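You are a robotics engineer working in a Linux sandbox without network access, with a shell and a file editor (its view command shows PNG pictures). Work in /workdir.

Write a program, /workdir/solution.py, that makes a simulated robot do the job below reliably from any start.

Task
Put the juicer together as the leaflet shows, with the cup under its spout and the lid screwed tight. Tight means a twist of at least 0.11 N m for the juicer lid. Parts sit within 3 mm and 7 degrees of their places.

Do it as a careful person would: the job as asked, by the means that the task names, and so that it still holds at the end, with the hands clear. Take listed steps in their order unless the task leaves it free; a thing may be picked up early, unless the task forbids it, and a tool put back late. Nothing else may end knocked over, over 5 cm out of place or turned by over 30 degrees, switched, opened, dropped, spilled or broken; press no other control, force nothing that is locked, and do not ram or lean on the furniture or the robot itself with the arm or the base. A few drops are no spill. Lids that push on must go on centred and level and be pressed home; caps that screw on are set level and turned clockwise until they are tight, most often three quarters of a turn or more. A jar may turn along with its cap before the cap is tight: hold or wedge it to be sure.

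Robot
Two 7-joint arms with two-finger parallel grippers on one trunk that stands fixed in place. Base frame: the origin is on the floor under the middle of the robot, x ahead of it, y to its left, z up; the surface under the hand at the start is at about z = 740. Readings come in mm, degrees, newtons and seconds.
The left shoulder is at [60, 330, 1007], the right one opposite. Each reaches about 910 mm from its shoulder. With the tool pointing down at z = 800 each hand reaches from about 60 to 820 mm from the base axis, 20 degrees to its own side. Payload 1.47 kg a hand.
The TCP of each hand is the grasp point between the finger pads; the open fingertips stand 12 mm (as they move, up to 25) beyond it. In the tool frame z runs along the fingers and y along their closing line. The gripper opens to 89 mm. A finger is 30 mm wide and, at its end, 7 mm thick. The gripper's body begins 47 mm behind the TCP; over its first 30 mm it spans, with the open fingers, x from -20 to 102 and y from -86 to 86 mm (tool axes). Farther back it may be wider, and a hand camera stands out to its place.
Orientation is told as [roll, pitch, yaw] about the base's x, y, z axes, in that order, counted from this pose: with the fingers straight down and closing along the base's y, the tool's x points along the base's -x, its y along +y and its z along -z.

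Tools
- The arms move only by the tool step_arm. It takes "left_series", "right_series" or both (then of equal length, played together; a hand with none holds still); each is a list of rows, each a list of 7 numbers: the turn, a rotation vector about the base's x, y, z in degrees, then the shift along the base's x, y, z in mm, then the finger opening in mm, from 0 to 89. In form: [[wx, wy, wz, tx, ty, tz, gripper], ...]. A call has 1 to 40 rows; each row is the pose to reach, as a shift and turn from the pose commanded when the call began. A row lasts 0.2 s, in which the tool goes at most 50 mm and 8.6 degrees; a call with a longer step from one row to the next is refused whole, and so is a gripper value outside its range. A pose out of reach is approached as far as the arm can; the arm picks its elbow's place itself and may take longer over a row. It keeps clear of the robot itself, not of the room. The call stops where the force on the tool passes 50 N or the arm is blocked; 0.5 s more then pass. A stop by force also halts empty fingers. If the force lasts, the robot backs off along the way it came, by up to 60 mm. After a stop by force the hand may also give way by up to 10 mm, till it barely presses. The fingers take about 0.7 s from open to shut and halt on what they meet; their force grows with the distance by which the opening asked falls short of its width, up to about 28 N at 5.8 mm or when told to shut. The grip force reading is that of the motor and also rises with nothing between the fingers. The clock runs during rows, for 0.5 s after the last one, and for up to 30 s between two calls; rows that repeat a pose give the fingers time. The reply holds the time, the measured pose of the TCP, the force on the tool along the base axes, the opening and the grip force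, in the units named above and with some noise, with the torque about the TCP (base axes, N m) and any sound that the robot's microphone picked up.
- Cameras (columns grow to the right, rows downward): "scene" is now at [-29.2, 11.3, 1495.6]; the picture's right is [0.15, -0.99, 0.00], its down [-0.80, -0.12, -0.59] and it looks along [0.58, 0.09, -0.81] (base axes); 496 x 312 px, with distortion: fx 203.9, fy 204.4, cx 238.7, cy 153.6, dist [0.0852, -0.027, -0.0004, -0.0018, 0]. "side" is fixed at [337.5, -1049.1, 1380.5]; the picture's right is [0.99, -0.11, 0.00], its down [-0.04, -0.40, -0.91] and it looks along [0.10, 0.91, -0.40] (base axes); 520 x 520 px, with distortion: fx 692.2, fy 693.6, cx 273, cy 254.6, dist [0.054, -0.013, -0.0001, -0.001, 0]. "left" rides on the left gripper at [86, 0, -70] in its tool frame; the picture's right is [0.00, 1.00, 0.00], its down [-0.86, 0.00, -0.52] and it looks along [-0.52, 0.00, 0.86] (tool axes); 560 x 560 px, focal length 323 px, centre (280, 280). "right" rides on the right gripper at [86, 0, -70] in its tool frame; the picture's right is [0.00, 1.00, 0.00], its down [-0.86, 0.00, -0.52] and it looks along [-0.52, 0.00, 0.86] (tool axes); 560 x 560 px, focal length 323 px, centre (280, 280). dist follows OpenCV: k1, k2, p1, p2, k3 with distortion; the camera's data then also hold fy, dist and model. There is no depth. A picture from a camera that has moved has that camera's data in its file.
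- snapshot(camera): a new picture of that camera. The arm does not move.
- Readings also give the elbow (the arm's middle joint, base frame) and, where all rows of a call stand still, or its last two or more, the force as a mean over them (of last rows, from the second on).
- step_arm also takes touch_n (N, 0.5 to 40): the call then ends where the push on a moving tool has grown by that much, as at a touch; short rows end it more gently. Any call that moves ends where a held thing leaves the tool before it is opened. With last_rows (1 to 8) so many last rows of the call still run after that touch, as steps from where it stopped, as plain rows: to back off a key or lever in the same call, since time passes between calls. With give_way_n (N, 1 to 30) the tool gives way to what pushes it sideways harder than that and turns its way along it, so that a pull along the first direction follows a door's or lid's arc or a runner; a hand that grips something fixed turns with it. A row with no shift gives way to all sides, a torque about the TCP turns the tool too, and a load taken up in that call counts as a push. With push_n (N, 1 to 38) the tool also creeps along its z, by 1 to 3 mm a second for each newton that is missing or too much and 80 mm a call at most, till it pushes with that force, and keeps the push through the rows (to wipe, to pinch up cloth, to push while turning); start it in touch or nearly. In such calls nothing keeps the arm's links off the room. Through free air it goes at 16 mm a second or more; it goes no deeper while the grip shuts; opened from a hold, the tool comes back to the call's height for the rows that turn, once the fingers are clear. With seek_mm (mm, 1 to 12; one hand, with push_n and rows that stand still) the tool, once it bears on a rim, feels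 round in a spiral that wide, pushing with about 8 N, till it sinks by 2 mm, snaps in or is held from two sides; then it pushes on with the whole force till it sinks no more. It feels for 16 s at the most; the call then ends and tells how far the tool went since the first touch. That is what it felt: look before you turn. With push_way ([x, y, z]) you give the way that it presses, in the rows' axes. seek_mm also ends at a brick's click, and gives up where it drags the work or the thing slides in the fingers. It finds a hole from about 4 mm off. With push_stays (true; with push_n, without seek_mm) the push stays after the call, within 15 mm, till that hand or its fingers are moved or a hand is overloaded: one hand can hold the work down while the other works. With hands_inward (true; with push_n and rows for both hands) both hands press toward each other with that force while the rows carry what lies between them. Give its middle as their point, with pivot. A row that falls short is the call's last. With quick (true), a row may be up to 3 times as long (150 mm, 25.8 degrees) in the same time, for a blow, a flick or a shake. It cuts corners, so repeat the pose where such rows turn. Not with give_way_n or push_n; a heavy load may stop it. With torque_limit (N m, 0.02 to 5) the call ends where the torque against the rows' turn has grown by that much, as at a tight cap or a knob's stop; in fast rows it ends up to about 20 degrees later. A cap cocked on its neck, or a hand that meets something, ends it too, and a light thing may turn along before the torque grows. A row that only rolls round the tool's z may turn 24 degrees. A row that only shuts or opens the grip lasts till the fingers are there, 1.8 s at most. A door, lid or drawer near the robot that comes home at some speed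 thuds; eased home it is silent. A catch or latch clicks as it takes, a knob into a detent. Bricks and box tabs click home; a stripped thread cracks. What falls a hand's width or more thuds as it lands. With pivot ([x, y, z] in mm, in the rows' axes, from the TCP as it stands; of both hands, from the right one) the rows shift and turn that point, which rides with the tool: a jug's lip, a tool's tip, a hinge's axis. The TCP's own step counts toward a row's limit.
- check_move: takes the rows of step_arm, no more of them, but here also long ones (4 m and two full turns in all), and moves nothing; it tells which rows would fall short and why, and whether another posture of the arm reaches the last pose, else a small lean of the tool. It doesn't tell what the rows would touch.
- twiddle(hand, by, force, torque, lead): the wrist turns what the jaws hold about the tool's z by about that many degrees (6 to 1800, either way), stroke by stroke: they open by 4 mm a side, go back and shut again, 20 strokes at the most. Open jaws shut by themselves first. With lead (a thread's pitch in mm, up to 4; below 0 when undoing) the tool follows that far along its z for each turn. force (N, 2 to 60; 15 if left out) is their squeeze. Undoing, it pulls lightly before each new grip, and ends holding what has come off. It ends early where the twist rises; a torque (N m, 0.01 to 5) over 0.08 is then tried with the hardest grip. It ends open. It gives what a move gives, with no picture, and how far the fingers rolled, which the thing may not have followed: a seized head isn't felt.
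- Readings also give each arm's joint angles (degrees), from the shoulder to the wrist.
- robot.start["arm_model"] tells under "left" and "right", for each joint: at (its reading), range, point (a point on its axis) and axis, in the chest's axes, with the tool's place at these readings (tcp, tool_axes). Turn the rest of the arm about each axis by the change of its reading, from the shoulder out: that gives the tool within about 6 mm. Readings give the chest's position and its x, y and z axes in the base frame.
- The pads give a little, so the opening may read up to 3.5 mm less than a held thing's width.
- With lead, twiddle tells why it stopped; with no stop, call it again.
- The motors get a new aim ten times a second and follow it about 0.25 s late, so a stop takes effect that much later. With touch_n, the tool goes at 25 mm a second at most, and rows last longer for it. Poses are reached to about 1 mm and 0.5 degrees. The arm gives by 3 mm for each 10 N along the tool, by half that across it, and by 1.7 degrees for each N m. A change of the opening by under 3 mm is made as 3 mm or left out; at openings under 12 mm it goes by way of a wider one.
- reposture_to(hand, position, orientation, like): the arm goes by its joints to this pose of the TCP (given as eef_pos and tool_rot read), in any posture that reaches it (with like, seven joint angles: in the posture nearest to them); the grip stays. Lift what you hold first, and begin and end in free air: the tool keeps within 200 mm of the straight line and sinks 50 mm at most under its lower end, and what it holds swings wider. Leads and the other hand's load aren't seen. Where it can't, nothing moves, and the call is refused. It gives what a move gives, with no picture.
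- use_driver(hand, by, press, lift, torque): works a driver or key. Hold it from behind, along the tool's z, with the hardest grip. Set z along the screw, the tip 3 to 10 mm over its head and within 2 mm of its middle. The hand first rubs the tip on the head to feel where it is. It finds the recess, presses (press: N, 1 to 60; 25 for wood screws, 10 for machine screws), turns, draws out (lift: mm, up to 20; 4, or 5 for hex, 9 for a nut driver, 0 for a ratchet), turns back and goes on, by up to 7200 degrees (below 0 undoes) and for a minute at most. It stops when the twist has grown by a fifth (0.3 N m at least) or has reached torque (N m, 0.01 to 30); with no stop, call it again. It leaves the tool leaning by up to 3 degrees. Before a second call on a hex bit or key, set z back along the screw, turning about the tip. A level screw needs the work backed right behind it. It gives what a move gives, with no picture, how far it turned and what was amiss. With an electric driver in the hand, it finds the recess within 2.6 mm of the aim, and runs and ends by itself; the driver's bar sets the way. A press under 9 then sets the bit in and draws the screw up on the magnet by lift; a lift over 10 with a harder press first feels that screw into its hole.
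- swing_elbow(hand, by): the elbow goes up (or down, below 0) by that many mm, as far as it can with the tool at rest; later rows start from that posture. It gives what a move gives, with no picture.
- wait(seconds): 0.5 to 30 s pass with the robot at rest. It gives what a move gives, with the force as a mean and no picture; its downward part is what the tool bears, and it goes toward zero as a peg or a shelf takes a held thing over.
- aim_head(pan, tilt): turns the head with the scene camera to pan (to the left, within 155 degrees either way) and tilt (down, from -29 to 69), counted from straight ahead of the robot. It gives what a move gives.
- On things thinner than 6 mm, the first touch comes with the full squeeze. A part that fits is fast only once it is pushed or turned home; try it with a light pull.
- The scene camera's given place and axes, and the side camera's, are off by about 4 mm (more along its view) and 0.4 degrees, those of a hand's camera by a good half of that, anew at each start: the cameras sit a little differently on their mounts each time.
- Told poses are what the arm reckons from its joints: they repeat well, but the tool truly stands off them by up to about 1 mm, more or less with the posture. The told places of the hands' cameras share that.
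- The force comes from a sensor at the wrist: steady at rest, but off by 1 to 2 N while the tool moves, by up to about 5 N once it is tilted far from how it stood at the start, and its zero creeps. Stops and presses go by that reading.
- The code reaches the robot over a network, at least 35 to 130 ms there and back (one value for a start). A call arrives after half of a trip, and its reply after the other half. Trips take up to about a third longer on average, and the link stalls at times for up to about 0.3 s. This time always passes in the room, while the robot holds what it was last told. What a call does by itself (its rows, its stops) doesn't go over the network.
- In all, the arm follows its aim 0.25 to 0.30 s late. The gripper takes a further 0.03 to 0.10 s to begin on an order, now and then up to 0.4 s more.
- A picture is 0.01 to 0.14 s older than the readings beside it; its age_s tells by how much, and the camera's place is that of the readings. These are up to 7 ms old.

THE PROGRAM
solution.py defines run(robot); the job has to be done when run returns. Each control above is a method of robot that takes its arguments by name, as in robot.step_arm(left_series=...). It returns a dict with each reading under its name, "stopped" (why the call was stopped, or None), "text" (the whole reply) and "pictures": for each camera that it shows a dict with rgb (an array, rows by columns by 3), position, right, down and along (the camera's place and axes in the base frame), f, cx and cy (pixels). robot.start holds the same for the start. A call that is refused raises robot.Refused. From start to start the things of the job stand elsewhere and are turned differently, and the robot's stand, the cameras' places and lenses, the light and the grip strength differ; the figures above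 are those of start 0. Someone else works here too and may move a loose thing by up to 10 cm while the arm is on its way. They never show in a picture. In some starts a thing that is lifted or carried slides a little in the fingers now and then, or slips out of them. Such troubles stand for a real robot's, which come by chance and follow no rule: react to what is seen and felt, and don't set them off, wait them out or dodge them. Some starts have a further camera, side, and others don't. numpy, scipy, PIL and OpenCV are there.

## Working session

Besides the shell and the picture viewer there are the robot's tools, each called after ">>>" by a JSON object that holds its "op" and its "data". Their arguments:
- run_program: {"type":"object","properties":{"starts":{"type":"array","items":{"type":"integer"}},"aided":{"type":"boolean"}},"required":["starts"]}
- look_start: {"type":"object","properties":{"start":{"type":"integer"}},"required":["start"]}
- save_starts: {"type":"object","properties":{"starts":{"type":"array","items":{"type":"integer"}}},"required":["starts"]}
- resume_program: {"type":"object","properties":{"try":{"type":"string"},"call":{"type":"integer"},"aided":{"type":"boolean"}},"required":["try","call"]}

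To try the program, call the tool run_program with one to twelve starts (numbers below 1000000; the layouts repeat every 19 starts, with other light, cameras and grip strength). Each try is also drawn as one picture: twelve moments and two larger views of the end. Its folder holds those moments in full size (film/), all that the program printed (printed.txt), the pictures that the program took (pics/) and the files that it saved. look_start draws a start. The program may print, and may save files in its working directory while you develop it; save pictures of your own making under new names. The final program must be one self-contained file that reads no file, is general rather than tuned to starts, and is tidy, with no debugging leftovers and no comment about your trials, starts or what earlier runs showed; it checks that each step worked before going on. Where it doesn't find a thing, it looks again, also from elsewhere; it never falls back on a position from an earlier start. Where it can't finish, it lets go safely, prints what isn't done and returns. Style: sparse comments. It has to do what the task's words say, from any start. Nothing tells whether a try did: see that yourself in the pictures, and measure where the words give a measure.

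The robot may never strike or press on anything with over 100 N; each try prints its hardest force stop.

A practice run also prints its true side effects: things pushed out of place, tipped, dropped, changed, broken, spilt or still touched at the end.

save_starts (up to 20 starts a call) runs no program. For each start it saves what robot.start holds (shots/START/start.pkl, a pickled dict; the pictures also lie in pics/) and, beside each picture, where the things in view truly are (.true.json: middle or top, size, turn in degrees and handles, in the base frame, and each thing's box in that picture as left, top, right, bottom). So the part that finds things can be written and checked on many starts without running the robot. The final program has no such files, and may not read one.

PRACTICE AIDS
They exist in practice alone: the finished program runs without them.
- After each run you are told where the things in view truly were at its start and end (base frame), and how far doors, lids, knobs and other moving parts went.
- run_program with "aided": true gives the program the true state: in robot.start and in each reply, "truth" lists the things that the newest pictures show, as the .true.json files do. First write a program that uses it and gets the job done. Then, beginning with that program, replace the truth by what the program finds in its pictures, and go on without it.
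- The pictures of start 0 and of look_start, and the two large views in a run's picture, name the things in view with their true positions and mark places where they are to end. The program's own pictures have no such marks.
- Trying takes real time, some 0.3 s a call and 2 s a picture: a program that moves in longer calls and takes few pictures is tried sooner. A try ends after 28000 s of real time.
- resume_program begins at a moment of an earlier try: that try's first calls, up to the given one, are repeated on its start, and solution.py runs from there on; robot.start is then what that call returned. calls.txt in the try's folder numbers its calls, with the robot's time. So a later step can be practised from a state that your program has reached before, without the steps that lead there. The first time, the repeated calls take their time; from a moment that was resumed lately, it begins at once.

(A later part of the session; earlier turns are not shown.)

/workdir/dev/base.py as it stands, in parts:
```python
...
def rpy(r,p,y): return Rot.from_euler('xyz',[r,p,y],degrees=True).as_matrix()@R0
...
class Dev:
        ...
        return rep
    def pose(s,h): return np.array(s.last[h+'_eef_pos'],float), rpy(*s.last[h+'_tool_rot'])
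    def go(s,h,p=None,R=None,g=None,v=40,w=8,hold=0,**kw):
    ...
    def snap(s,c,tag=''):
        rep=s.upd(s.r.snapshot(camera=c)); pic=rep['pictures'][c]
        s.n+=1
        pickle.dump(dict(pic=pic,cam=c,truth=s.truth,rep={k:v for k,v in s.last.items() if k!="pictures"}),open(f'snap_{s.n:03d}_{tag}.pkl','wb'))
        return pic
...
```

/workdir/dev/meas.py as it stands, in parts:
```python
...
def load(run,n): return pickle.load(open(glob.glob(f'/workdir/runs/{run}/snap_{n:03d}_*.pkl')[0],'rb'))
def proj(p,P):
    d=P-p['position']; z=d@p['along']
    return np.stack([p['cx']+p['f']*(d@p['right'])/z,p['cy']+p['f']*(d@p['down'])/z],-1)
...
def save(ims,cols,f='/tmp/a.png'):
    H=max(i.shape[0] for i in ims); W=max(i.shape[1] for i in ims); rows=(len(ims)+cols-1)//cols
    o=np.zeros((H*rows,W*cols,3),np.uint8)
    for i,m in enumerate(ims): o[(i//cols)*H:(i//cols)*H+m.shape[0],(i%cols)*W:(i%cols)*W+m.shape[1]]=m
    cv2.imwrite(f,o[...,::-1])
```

View /tmp/a.png

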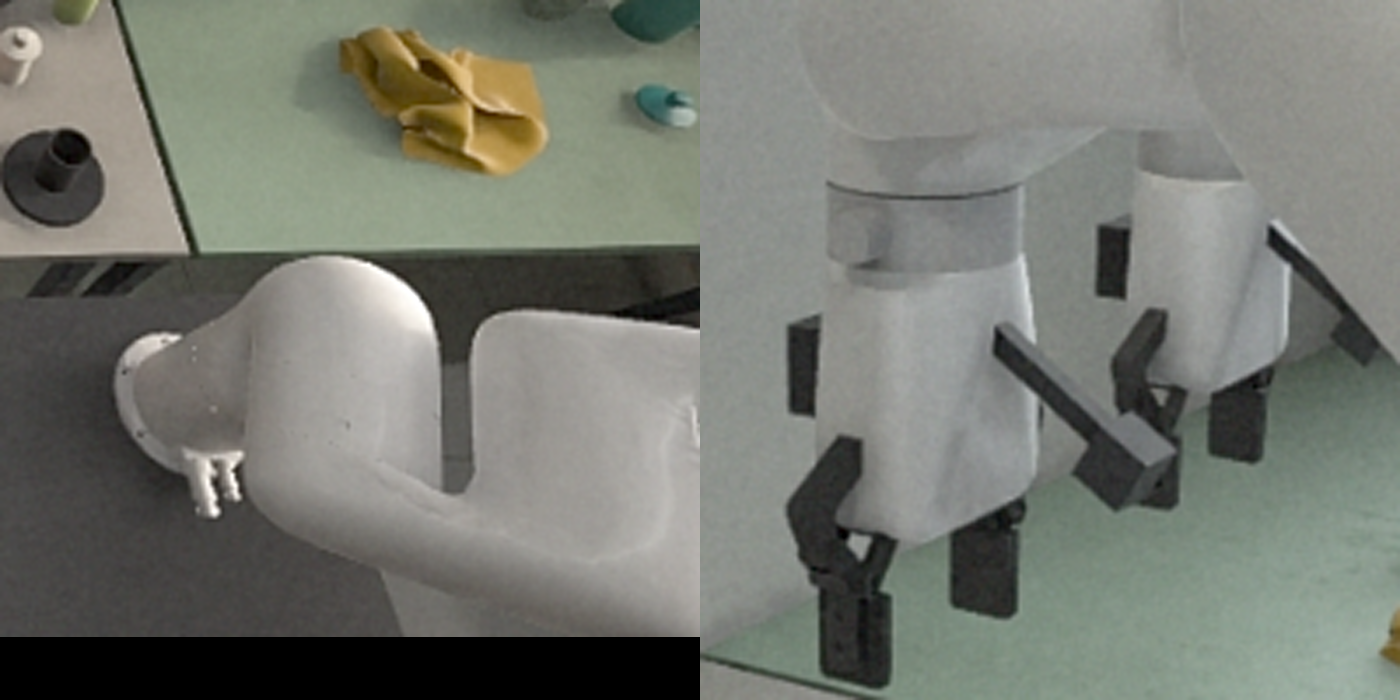

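```bash
cd /workdir; mkdir -p src; cat > src/10_head.py <<'EOF'
"""Assembles the slow juicer in the leaflet's order: cup, bowl, cage, sieve, auger, lid, pusher.

Lengths are in mm, angles in degrees, poses are 4 x 4 matrices in the base frame.
"""
from dataclasses import dataclass

import cv2
import numpy as np
from scipy.spatial.transform import Rotation

TABLE = 740.0
HANDS = ("left", "right")
UP = np.array([0.0, 0.0, 1.0])
TOOL_DOWN = np.diag([-1.0, 1.0, -1.0])


class Trouble(Exception):
    """A step that did not work."""


# ---------------------------------------------------------------- poses

def frame(position=(0, 0, 0), axes=np.eye(3)):
    pose = np.eye(4)
    pose[:3, :3], pose[:3, 3] = axes, position
    return pose


def turn(vector):
    return Rotation.from_rotvec(vector, degrees=True).as_matrix()


def turn_between(start, end):
    return Rotation.from_matrix(end[:3, :3] @ start[:3, :3].T).as_rotvec(degrees=True)


def upright(position, yaw=0.0):
    return frame(position, turn(yaw * UP))


def shifted(pose, by):
    return frame(pose[:3, 3] + by, pose[:3, :3])


def at_height(pose, z):
    return shifted(pose, (z - pose[2, 3]) * UP)


def apply(pose, points):
    return np.asarray(points, float) @ pose[:3, :3].T + pose[:3, 3]


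def heading(angle):
    return np.array([np.cos(np.radians(angle)), np.sin(np.radians(angle)), 0.0])


def bearing(vector):
    return np.degrees(np.arctan2(vector[1], vector[0]))


def wrap(angle):
    return (angle + 180.0) % 360.0 - 180.0


def lean(pose):
    return np.degrees(np.arccos(np.clip(pose[2, 2], -1, 1)))


def apart(a, b):
    return np.linalg.norm(a[:2, 3] - b[:2, 3])


def grid(*axes):
    return np.stack(np.meshgrid(*axes, indexing="ij"), -1).reshape(-1, len(axes)).astype(float)


def span(half, step):
    n = int(round(half / step))
    return np.arange(-n, n + 1) * step


EOF
cat > src/30_vision.py <<'EOF'
# ---------------------------------------------------------------- fitting shapes to pictures

def sample(image, uv):
    flat = uv.reshape(-1, 2).astype(np.float32)
    count = len(flat)
    flat = np.resize(flat, (count // 1024 + 1, 1024, 2))
    values = cv2.remap(image, flat, None, cv2.INTER_LINEAR)
    return values.reshape(-1, *image.shape[2:])[:count].reshape(uv.shape[:-1] + image.shape[2:])


class View:
    """A hand camera's picture with its pose and the pixels that the hand leaves free."""

    def __init__(self, picture, camera):
        self.camera = camera
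        self.focal = picture["f"]
        self.centre = np.array([picture["cx"], picture["cy"]])
        self.rgb = np.asarray(picture["rgb"], np.float32)
        tone = cv2.GaussianBlur(np.sqrt(self.rgb + 4), (0, 0), 0.9)
        self.gx = cv2.Sobel(tone, cv2.CV_32F, 1, 0, scale=0.125)
        self.gy = cv2.Sobel(tone, cv2.CV_32F, 0, 1, scale=0.125)
        self.noise = max(float(np.percentile(np.sqrt((self.gx ** 2 + self.gy ** 2).sum(2)), 30)), 0.015)
        self.free = np.zeros(self.rgb.shape[:2], np.float32)
        self.free[4:-4, 4:-4] = 1

    def project(self, points):
        q = (points - self.camera[:3, 3]) @ self.camera[:3, :3]
        return self.centre + self.focal * q[..., :2] / np.maximum(q[..., 2:], 1.0)

    def hide(self, points):
        hull = cv2.convexHull(np.clip(self.project(points), -3000, 3000).astype(np.int32))
        cv2.fillConvexPoly(self.free, hull, 0)

    def outline(self, shape, pose):
        """The shape's edges that this camera can see: points, and their normals in the picture."""
        points, tangents = shape.edges(apply(np.linalg.inv(pose), self.camera[:3, 3]))
        points = apply(pose, points)
        along = self.project(points + 0.2 * tangents @ pose[:3, :3].T) - self.project(points)
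        along /= np.linalg.norm(along, axis=1, keepdims=True) + 1e-9
        return points, along[:, ::-1] * [1, -1]

    def slope(self, uv, normal):
        return sample(self.gx, uv) * normal[..., :1] + sample(self.gy, uv) * normal[..., 1:]

    def agreement(self, uv, normal):
        """Near 1 where an edge runs across the normal, about 0 on plain ground and in clutter."""
        gx, gy = sample(self.gx, uv), sample(self.gy, uv)
        total = (gx ** 2 + gy ** 2).sum(-1)
        across = ((gx * normal[..., :1] + gy * normal[..., 1:]) ** 2).sum(-1)
        return (2 * across - total) / (total + (3 * self.noise) ** 2)

    def nearest_edges(self, uv, normal, reach):
        """For each point, the offset along its normal to the likeliest edge, and a weight."""
        steps = span(reach + 1, 0.5)
        line = uv[:, None] + steps[:, None] * normal[:, None]
        along = (normal[:, ::-1] * [1, -1])[:, None]
        slope = sum(self.slope(line + k * along, normal[:, None]) for k in (-2, 0, 2)) / 3
        size = np.linalg.norm(slope, axis=2)
        before, here, after = size[:, :-2], size[:, 1:-1], size[:, 2:]
        clear = here ** 2 / (here ** 2 + (3 * self.noise) ** 2)
        merit = ((here > before) & (here >= after)) * clear * here ** 0.3 * np.exp(-2 * (steps[1:-1] / reach) ** 2)
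        pick = np.arange(len(uv)), merit.argmax(1)
        bend = np.minimum(before[pick] - 2 * here[pick] + after[pick], -1e-9)
        offset = steps[1:-1][pick[1]] + np.clip(0.25 * (before[pick] - after[pick]) / bend, -0.25, 0.25)
        return offset, clear[pick] * (merit[pick] > 0) * (sample(self.free, uv) > 0.99)


def edge_scores(views, shape, pose, shifts):
    """How well the shape's edges meet the pictures' edges, for each of many shifts of the pose."""
    total, count = np.zeros(len(shifts)), np.full(len(shifts), 20.0)
    for view in views:
        points, normal = view.outline(shape, pose)
        stride = max(1, len(points) // 130)
        uv = view.project(points[::stride] + shifts[:, None])
        free = sample(view.free, uv)
        total += (view.agreement(uv, normal[::stride]) * free).sum(1)
        count += free.sum(1)
    return total / count


def best_shift(views, shape, poses, shifts):
    scores = np.array([edge_scores(views, shape, pose, shifts) for pose in poses])
    i, j = np.unravel_index(scores.argmax(), scores.shape)
    return shifted(poses[i], shifts[j])


@dataclass
class Fit:
    pose: np.ndarray
    support: float
    count: int


def refine(views, shape, pose, spread, pivot=None, prior=None, reaches=(4, 3, 2, 2, 1.5, 1.5)):
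    """Fits the pose to the edges; spread is the room for its three shifts and three turns."""
    pivot = pose[:3, 3] if pivot is None else pivot
    prior = pose if prior is None else prior
    stiffness = np.diag(1 / np.maximum(spread, 1e-4) ** 2)
    anchor = apply(np.linalg.inv(prior), pivot)
    support, count = 0.0, 0
    for reach in reaches:
        centre = apply(pose, anchor)
        rows, offsets, weights, count = [], [], [], 0
        for view in views:
            points, normal = view.outline(shape, pose)
            uv = view.project(points)
            offset, weight = view.nearest_edges(uv, normal, reach)
            pull = np.stack([((view.project(points + 0.1 * e) - uv) * normal).sum(1) / 0.1 for e in np.eye(3)], 1)
            rows.append(np.hstack([pull, np.radians(np.cross(points - centre, pull))]))
            offsets.append(offset)
            weights.append(weight)
            count += int((sample(view.free, uv) > 0.99).sum())
        rows, offsets, weights = np.vstack(rows), np.concatenate(offsets), np.concatenate(weights)
        drift = np.concatenate([centre - pivot, turn_between(prior, pose)])
        step = np.zeros(6)
        for _ in range(3):
            w = weights / (1 + ((offsets - rows @ step) / (0.3 * reach)) ** 2)
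            step = np.linalg.solve(rows.T * w @ rows + stiffness, rows.T @ (w * offsets) - stiffness @ drift)
        support = float((weights * (np.abs(offsets - rows @ step) < 1.0)).sum() / max(count, 1))
        pose = frame(centre + step[:3], turn(step[3:])) @ frame(-centre) @ pose
    return Fit(pose, support, count)


EOF
cat > /tmp/fing2.py <<'EOF'
import sys; sys.path.insert(0,'/workdir/dev')
import pickle,glob
exec(open('/workdir/src/10_head.py').read()); exec(open('/workdir/src/30_vision.py').read())
from base import rpy
import meas
a=np.radians(31.14); A0=np.array([[0,1,0],[-np.cos(a),0,-np.sin(a)],[-np.sin(a),0,np.cos(a)]]).T; C0=np.array([85.66,0,-70.43])
CAM=frame(C0,A0)
S=np.array([[15,-51.9,-27.4,15,-51.9,-6.7],[15,-51,-4.0,15,-50.8,9.6],[15,-50.1,11.1,15,-45.5,11.1],[9.7,-44.4,13.4,-12.4,-44.4,13],[-15.8,-44.4,9.2,-16.4,-44.4,-22.6],[18,-53.8,-31,18,-50.7,-30.2],[18,-56.5,-35,18,-54.9,-31.6],
 [15.5,-49.4,-47,20,-43.9,-47],[21.3,-42,-47,23.7,-37.5,-47],[24.2,-36,-47,25.2,-32.1,-47],[25.8,-26,-47,26.2,-3,-47]]).reshape(-1,2,3)
N=[14,10,4,10,18,4,4,6,5,4,10]
class Sh:
    def edges(s,eye):
        P=np.vstack([np.linspace(a,b,n) for (a,b),n in zip(S,N)]); T=np.vstack([np.tile((b-a)/np.linalg.norm(b-a),(n,1)) for (a,b),n in zip(S,N)])
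        return np.vstack([P,P*[1,-1,1]]),np.vstack([T,T*[1,-1,1]])
sh=Sh(); D=[]
for s in range(59):
    d=pickle.load(open(f'/workdir/shots/{s}/start.pkl','rb'))
    for h in('left','right'):
        p=d['pictures'][h]; v=View(p,CAM)
        po=best_shift([v],sh,[np.eye(4)],grid(span(6,.75),span(6,.75),span(6,1.5))@A0.T)
        f=refine([v],sh,po,[2,2,2,.3,.3,.3],pivot=C0,prior=np.eye(4))
        tool=frame(d[h+'_eef_pos'],rpy(*d[h+'_tool_rot'])); told=np.linalg.inv(tool)@frame(p['position'],np.stack([p['right'],p['down'],p['along']],1))
        v.rgb=None
        D.append([v,f,told,s,h])
for it in range(6):
    K=[];R=[]
    for e in D:
        v=e[0]; f=e[1]=refine([v],sh,e[1].pose,[2,2,2,.3,.3,.3],pivot=C0,prior=np.eye(4),reaches=(2,1.5))
        cam=np.linalg.inv(f.pose)@CAM
        K.append([*(A0.T@(cam[:3,3]-C0)),*(A0.T@turn_between(CAM,cam))])
        P,n=v.outline(sh,f.pose); uv=v.project(P); o,w=v.nearest_edges(uv,n,2.5)
        pull=np.stack([((v.project(P+0.1*f.pose[:3,i])-uv)*n).sum(1)/0.1 for i in range(3)],1)
        R.append((o,w,pull))
    K=np.array(K); print(it,'mean',K.mean(0).round(2),'std',K.std(0).round(2),'support',np.percentile([e[1].support for e in D],[0,5,50]).round(2),'res',np.median(np.abs([r[0] for r in R])).round(3))
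    O=np.array([r[0] for r in R]);W=np.array([r[1] for r in R]);J=np.array([r[2] for r in R]); n=sum(N); J[:,n:,1]*=-1; i0=0
    for k,m in enumerate(N):
        idx=np.r_[i0:i0+m,n+i0:n+i0+m]; t=np.tile(np.linspace(0,1,m),2)[None,:,None]; i0+=m
        A=np.concatenate([J[:,idx]*(1-t),J[:,idx]*t],2).reshape(-1,6); o=O[:,idx].ravel(); w=W[:,idx].ravel()/(1+(o/.5)**2)
        S[k]+=np.linalg.solve(A.T*w@A+np.eye(6)*3,A.T@(w*o)).reshape(2,3)
    m=K.mean(0); G=frame(C0)@frame((0,0,0),turn(-A0[:,0]*m[3]))@frame(-C0-A0@(m[:3]*[0,1,1]))
    S[:]=apply(G,S.reshape(-1,3)).reshape(S.shape)
    for e in D: e[1].pose=e[1].pose@np.linalg.inv(G)
print(S.reshape(-1,6).round(2).tolist())
T=np.array([[*(A0.T@(e[2][:3,3]-C0)),*(A0.T@turn_between(CAM,e[2]))] for e in D])
print('corr told/true',[np.corrcoef(T[:,i],K[:,i])[0,1].round(2) for i in range(6)])
print('left',K[::2].mean(0).round(2),'right',K[1::2].mean(0).round(2)); print('start15',K[30:32].round(2))
pickle.dump((S,N,K),open('/tmp/fing.pkl','wb'))
EOF
time python3 /tmp/fing2.py
```

```text
0 mean [ 0.05  0.55  2.09  0.1   0.07 -0.  ] std [1.07 1.45 2.54 0.19 0.19 0.16] support [0.45 0.56 0.7 ] res 0.544
1 mean [ 0.04  0.17 -0.01  0.13  0.08 -0.01] std [1.09 1.54 2.53 0.2  0.19 0.16] support [0.49 0.66 0.8 ] res 0.409
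2 mean [ 0.06  0.18 -0.03  0.13  0.07 -0.  ] std [1.17 1.58 2.5  0.2  0.16 0.15] support [0.46 0.69 0.86] res 0.352
3 mean [ 0.09  0.12 -0.03  0.09  0.06  0.01] std [1.24 1.57 2.48 0.19 0.15 0.15] support [0.39 0.68 0.88] res 0.321
4 mean [ 0.1   0.08 -0.02  0.05  0.06  0.01] std [1.29 1.54 2.46 0.17 0.14 0.14] support [0.39 0.7  0.89] res 0.306
5 mean [ 0.12  0.05 -0.02  0.03  0.05  0.01] std [1.31 1.51 2.45 0.17 0.14 0.14] support [0.4  0.69 0.9 ] res 0.296
[[12.4, -55.0, -29.23, 12.17, -55.05, -8.53], [19.45, -48.78, -5.64, 18.82, -49.07, 7.96], [13.95, -50.01, 11.74, 14.24, -45.44, 11.25], [10.94, -45.78, 13.07, -11.17, -45.63, 12.82], [-11.29, -43.09, 7.19, -10.79, -42.82, -24.61], [19.13, -53.9, -32.37, 20.56, -50.88, -32.68], [19.18, -56.6, -36.75, 18.14, -56.07, -33.12], [18.19, -50.33, -50.2, 23.46, -45.63, -51.26], [25.58, -43.0, -51.04, 27.84, -38.43, -50.52], [27.53, -36.37, -49.6, 28.11, -32.39, -49.12], [28.77, -26.02, -48.98, 28.94, -3.02, -48.86]]
corr told/true [np.float64(-0.07), np.float64(-0.12), np.float64(-0.03), np.float64(-0.07), np.float64(0.01), np.float64(0.05)]
left [ 0.08 -0.07  0.14  0.02  0.06  0.02] right [ 0.16  0.18 -0.18  0.04  0.04 -0.  ]
start15 [[-1.45  0.57 -1.68  0.16  0.03 -0.2 ]
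 [ 1.36  2.95 -1.79 -0.18  0.05  0.06]]
real	0m11.942s
user	0m10.854s
sys	0m2.096s
```

```bash
cd /workdir; cat >> /tmp/fing2.py <<'EOF'
o=np.argsort([e[1].support for e in D]); ims=[]
for i in [*o[:4],o[30],o[80]]:
    v,f,_,s,h=D[i]; im=meas.gam(cv2.resize(pickle.load(open(f'/workdir/shots/{s}/start.pkl','rb'))['pictures'][h]['rgb'][300:],None,fx=1.75,fy=1.75,interpolation=cv2.INTER_CUBIC),.6)
    P,n=v.outline(sh,f.pose)
    for q in (v.project(P)-[0,300]+.5)*1.75-.5: cv2.circle(im,(int(q[0]*16),int(q[1]*16)),20,(0,255,255),-1,cv2.LINE_AA,4)
    ims.append(im); print(s,h,round(f.support,2),K[i].round(2),v.noise)
meas.save(ims,2)
EOF
python3 /tmp/fing2.py | tail -6
```

```text
26 left 0.4 [-2.39  0.42  4.59 -0.18  0.02  0.11] 0.04931071028113365
52 left 0.42 [ 1.7   1.12  4.91 -0.05  0.14 -0.03] 0.062317825853824615
57 right 0.47 [ 1.2  -1.76  1.07 -0.14 -0.09 -0.16] 0.04818866774439812
23 right 0.55 [-1.21  0.62  4.38  0.05 -0.06  0.16] 0.0489039346575737
46 right 0.81 [-1.65 -0.5   2.94 -0.04 -0.26 -0.15] 0.06272850930690765
28 right 0.91 [-0.85  0.26 -1.56  0.19 -0.02 -0.16] 0.0526011660695076
```

View /tmp/a.png

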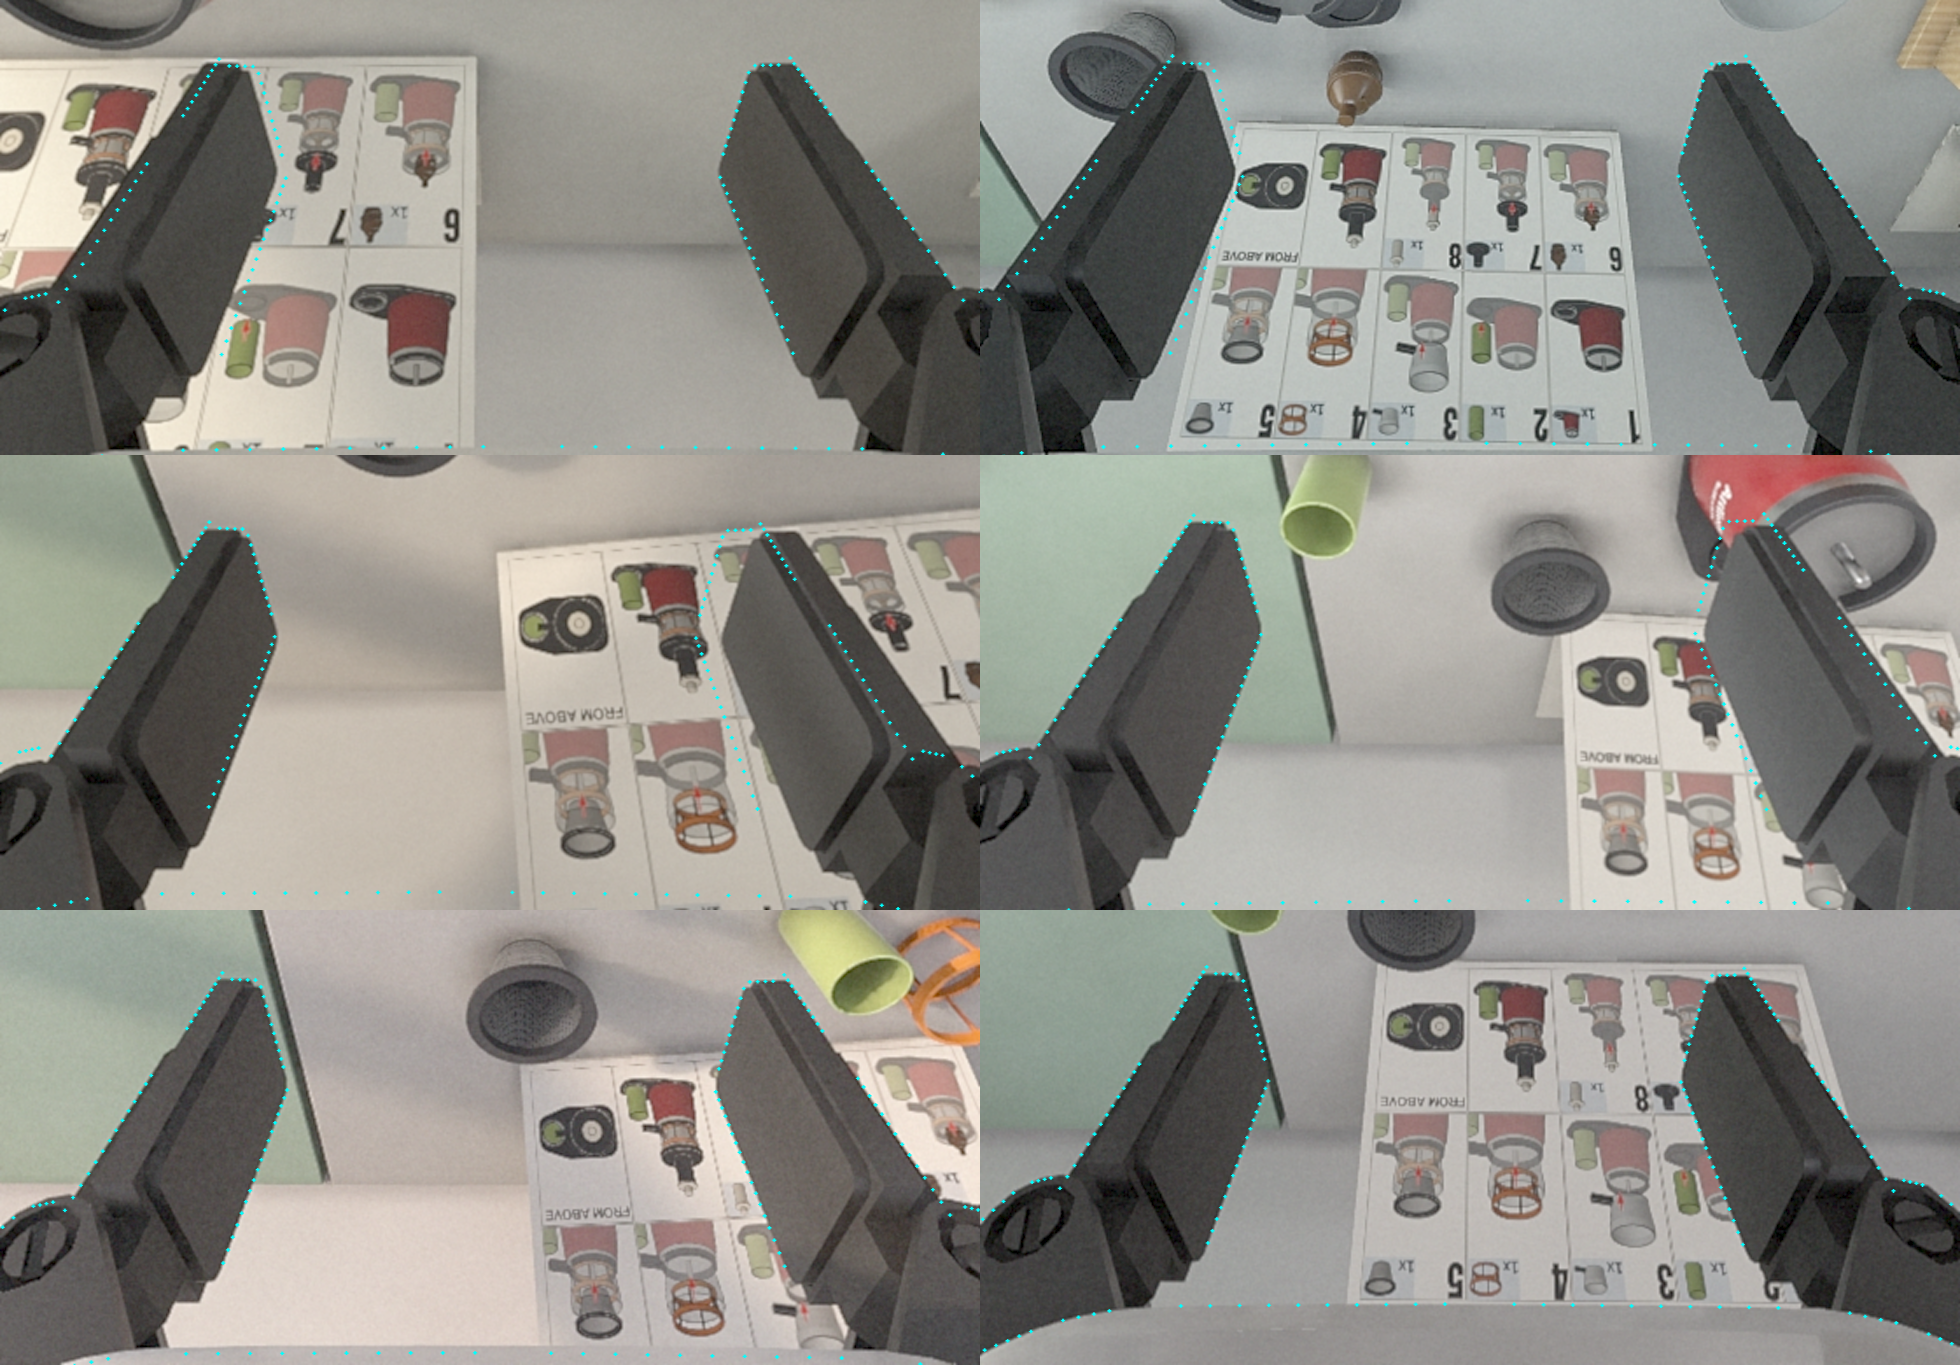

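```bash
cd /workdir; python3 - <<'EOF'
s=open('/tmp/fing2.py').read()
s=s.replace("grid(span(6,.75),span(6,.75),span(6,1.5))","grid(span(6,.6),span(6,.6),span(11,1))")
s=s.replace("class Sh:","S[:]=S-A0@[0,.55,2.1]\nS0=S.copy()\nclass Sh:")
i=s.index("    for k,m in enumerate(N):"); j=s.index("    m=K.mean(0); G=")
new='''    H=np.zeros((66,66)); g=np.zeros(66); seg=np.tile(np.repeat(np.arange(11),N),2); tt=np.tile(np.concatenate([np.linspace(0,1,m) for m in N]),2)
    for e,(o,w,pl),Jk,k in zip(D,R,J,K):
        v,f=e[:2]; P,nn=v.outline(sh,f.pose); uv=v.project(P)
        pw=np.stack([((v.project(P+0.1*a)-uv)*nn).sum(1)/0.1 for a in np.eye(3)],1); cen=apply(f.pose,C0)
        Jc=np.hstack([pw,np.radians(np.cross(P-cen,pw))]); Js=np.zeros((len(P),11,2,3))
        Js[np.arange(len(P)),seg,0]=Jk*(1-tt[:,None]); Js[np.arange(len(P)),seg,1]=Jk*tt[:,None]; Js=Js.reshape(len(P),66)
        w=w/(1+(o/.5)**2); Hc=Jc.T*w@Jc+np.diag(1/np.array([2,2,2,.3,.3,.3])**2); B=Js.T*w@Jc
        H+=Js.T*w@Js-B@np.linalg.solve(Hc,B.T); g+=Js.T@(w*o)
    Pm=np.zeros((66,66))
    for k in range(22):
        p=S.reshape(-1,3)[k]; ray=(p-C0)/np.linalg.norm(p-C0); t=S[k//2,1]-S[k//2,0]; t/=np.linalg.norm(t)
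        nrm=np.cross(ray,t); nrm/=np.linalg.norm(nrm); b=np.cross(t,nrm)
        Pm[3*k:3*k+3,3*k:3*k+3]=np.outer(t,t)*1e3+np.outer(b,b)*(30 if k<10 else 0.3)+np.eye(3)*.01
    S+=np.linalg.solve(H+Pm,g-Pm@(S-S0).ravel()).reshape(S.shape)
'''
s=s[:i]+new+s[j:]
s=s.replace("    for e in D: e[1].pose=e[1].pose@np.linalg.inv(G)","    S0[:]=apply(G,S0.reshape(-1,3)).reshape(S.shape)\n    for e in D: e[1].pose=e[1].pose@np.linalg.inv(G)").replace("range(6):\n    K=[]","range(8):\n    K=[]")
open('/tmp/fing2.py','w').write(s)
EOF
time python3 /tmp/fing2.py
```

```text
0 mean [ 0.04 -0.06  0.28  0.09  0.07 -0.01] std [1.08 1.47 2.91 0.2  0.19 0.15] support [0.54 0.6  0.72] res 0.53
1 mean [ 0.19 -0.04  0.08 -0.07 -0.05 -0.  ] std [1.37 1.46 2.81 0.09 0.16 0.12] support [0.12 0.17 0.3 ] res 1.714
2 mean [-0.01 -0.06 -0.08 -0.03 -0.01 -0.04] std [1.22 1.41 2.73 0.11 0.11 0.17] support [0.08 0.1  0.16] res 1.206
3 mean [-0.04 -0.09 -0.06 -0.03 -0.01 -0.04] std [1.19 1.39 2.58 0.09 0.1  0.17] support [0.07 0.1  0.18] res 1.151
4 mean [ 0.01  0.06 -0.12  0.05 -0.02 -0.02] std [1.2  1.36 2.47 0.09 0.08 0.13] support [0.11 0.14 0.18] res 1.568
5 mean [-0.03  0.01  0.05 -0.01 -0.01 -0.03] std [1.17 1.34 2.33 0.11 0.09 0.12] support [0.08 0.12 0.16] res 1.595
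6 mean [-0.02  0.02  0.   -0.   -0.02 -0.02] std [1.18 1.4  2.26 0.07 0.1  0.12] support [0.08 0.1  0.15] res 1.266
7 mean [-0.05  0.07  0.04  0.03 -0.02 -0.03] std [1.17 1.37 2.2  0.09 0.1  0.13] support [0.08 0.11 0.16] res 1.193
[[21.88, -57.99, -29.18, 21.88, -58.01, -8.48], [21.9, -57.25, -5.8, 22.03, -57.22, 7.8], [26.3, -49.49, 16.75, 26.11, -44.91, 16.61], [11.22, -43.12, 12.32, -10.87, -42.85, 12.06], [-11.74, -49.57, 7.39, -12.25, -49.69, -24.42], [27.96, -55.95, -26.51, 28.12, -52.86, -25.77], [21.72, -58.25, -35.99, 22.0, -56.51, -32.6], [24.65, -55.13, -41.76, 27.89, -48.93, -40.12], [27.8, -44.65, -42.27, 30.07, -40.08, -42.21], [30.32, -37.35, -42.37, 31.79, -33.59, -42.56], [33.43, -26.18, -43.3, 33.87, -3.18, -43.27]]
corr told/true [np.float64(-0.06), np.float64(-0.13), np.float64(0.04), np.float64(0.04), np.float64(0.04), np.float64(-0.02)]
left [-0.14  0.04  0.28  0.06 -0.04 -0.05] right [ 0.04  0.09 -0.2   0.01  0.    0.  ]
start15 [[-0.95  0.47 -1.12  0.01 -0.1  -0.1 ]
 [ 0.78  2.8  -2.62 -0.16  0.13  0.07]]
54 left 0.08 [ 0.48 -0.8  -0.62  0.02 -0.04  0.  ] 0.033847928047180176
26 left 0.1 [-1.68  1.22  5.24 -0.06 -0.02  0.05] 0.04931071028113365
5 right 0.1 [ 0.39  2.1  -0.68 -0.07  0.09  0.04] 0.027271779254078865
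19 left 0.11 [-1.15 -1.11  2.65  0.01 -0.02  0.04] 0.038497861474752426
20 right 0.14 [ 1.46 -1.37  3.11  0.08  0.01 -0.09] 0.05851615592837334
1 left 0.17 [ 0.09  0.46 -1.35  0.09 -0.25 -0.4 ] 0.035724204033613205
real	0m30.857s
user	0m29.964s
sys	0m3.279s
```

```bash
cd /workdir; python3 - <<'EOF'
s=open('/tmp/fing2.py').read()
s=s.replace("g+=Js.T@(w*o)","gc=Jc.T@(w*o)-np.r_[cen-C0,turn_between(np.eye(4),f.pose)]/np.array([2,2,2,.3,.3,.3])**2; g+=Js.T@(w*o)-B@np.linalg.solve(Hc,gc); e.append(None) if len(e)<6 else 0")
s=s.replace("    S+=np.linalg.solve(H+Pm,g-Pm@(S-S0).ravel()).reshape(S.shape)","    dS=np.linalg.solve(H+Pm+np.eye(66)*4,g-Pm@(S-S0).ravel()).reshape(S.shape); S+=dS")
s=s.replace("reaches=(2,1.5)","reaches=(4,3,2,1.5)").replace("v,f,_,s,h=D[i]","v,f,_,s,h=D[i][:5]").replace("range(8):\n    K=[]","range(12):\n    K=[]")
open('/tmp/fing2.py','w').write(s)
EOF
time python3 /tmp/fing2.py
```

```text
0 mean [ 0.04 -0.05  0.28  0.1   0.07 -0.01] std [1.08 1.48 2.91 0.2  0.19 0.15] support [0.54 0.6  0.73] res 0.54
1 mean [ 0.03  0.32  0.13  0.11  0.07 -0.01] std [1.09 1.56 2.82 0.26 0.2  0.15] support [0.66 0.73 0.84] res 0.4
2 mean [ 0.05  0.18  0.22  0.06  0.07 -0.01] std [1.15 1.52 2.74 0.25 0.19 0.14] support [0.62 0.69 0.9 ] res 0.338
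3 mean [ 0.06  0.09  0.09  0.03  0.07 -0.  ] std [1.19 1.41 2.67 0.21 0.19 0.14] support [0.64 0.68 0.92] res 0.31
4 mean [ 0.07  0.06  0.09  0.04  0.06 -0.01] std [1.22 1.32 2.6  0.19 0.17 0.14] support [0.64 0.68 0.93] res 0.295
5 mean [ 0.08 -0.09  0.03  0.    0.06 -0.  ] std [1.22 1.31 2.55 0.17 0.17 0.15] support [0.61 0.68 0.95] res 0.288
6 mean [ 0.08 -0.06  0.07  0.01  0.06 -0.  ] std [1.21 1.3  2.54 0.17 0.18 0.15] support [0.66 0.68 0.95] res 0.28
7 mean [ 0.09 -0.09  0.02  0.01  0.06  0.  ] std [1.21 1.3  2.54 0.17 0.18 0.16] support [0.66 0.67 0.95] res 0.28
8 mean [ 0.09 -0.08  0.07  0.    0.06  0.  ] std [1.21 1.3  2.54 0.17 0.18 0.16] support [0.64 0.67 0.94] res 0.282
9 mean [ 0.09 -0.08  0.04  0.01  0.06  0.  ] std [1.2  1.31 2.55 0.17 0.18 0.16] support [0.64 0.67 0.94] res 0.281
10 mean [ 0.09 -0.08  0.06  0.    0.06  0.  ] std [1.2  1.31 2.54 0.17 0.18 0.16] support [0.63 0.66 0.94] res 0.282
11 mean [ 0.09 -0.07  0.04  0.01  0.06  0.  ] std [1.21 1.31 2.54 0.16 0.18 0.16] support [0.63 0.67 0.94] res 0.28
[[16.41, -52.06, -30.33, 16.26, -52.04, -9.63], [16.85, -50.75, -6.92, 16.85, -50.71, 6.68], [16.85, -50.1, 8.32, 16.88, -45.5, 8.34], [11.36, -44.33, 10.29, -10.74, -44.15, 9.89], [-13.98, -44.3, 6.07, -14.26, -44.45, -25.74], [18.57, -53.93, -31.61, 18.74, -50.82, -31.07], [19.8, -56.4, -37.95, 19.41, -55.47, -34.41], [18.36, -50.38, -50.28, 23.49, -45.81, -51.29], [25.76, -43.7, -51.64, 28.74, -39.62, -51.53], [28.69, -36.08, -50.06, 28.85, -32.29, -49.3], [28.52, -26.01, -48.76, 28.51, -3.01, -48.57]]
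corr told/true [np.float64(-0.05), np.float64(-0.1), np.float64(-0.06), np.float64(-0.02), np.float64(0.04), np.float64(0.12)]
left [ 0.1  -0.17  0.1  -0.01  0.08  0.03] right [ 0.08  0.02 -0.01  0.02  0.04 -0.03]
start15 [[-1.26  0.24 -1.67  0.01 -0.04 -0.14]
 [ 1.18  2.61 -1.77 -0.33  0.13  0.03]]
16 right 0.63 [-1.05 -1.65  0.25 -0.07 -0.37 -0.35] 0.035484470427036285
10 left 0.63 [-0.39 -3.49 -0.16  0.04 -0.22 -0.61] 0.033327002078294754
17 right 0.65 [ 1.   -1.87 -1.13  0.27  0.01 -0.23] 0.046536073088645935
4 left 0.65 [-0.57 -0.45  2.18 -0.14  0.06  0.1 ] 0.07299412786960602
53 left 0.89 [ 0.42  0.38  3.46  0.06 -0.03  0.02] 0.058243028819561005
56 left 0.95 [ 0.26  1.63  1.02 -0.1   0.17  0.1 ] 0.056966155767440796
real	0m35.003s
user	0m34.364s
sys	0m3.071s
```

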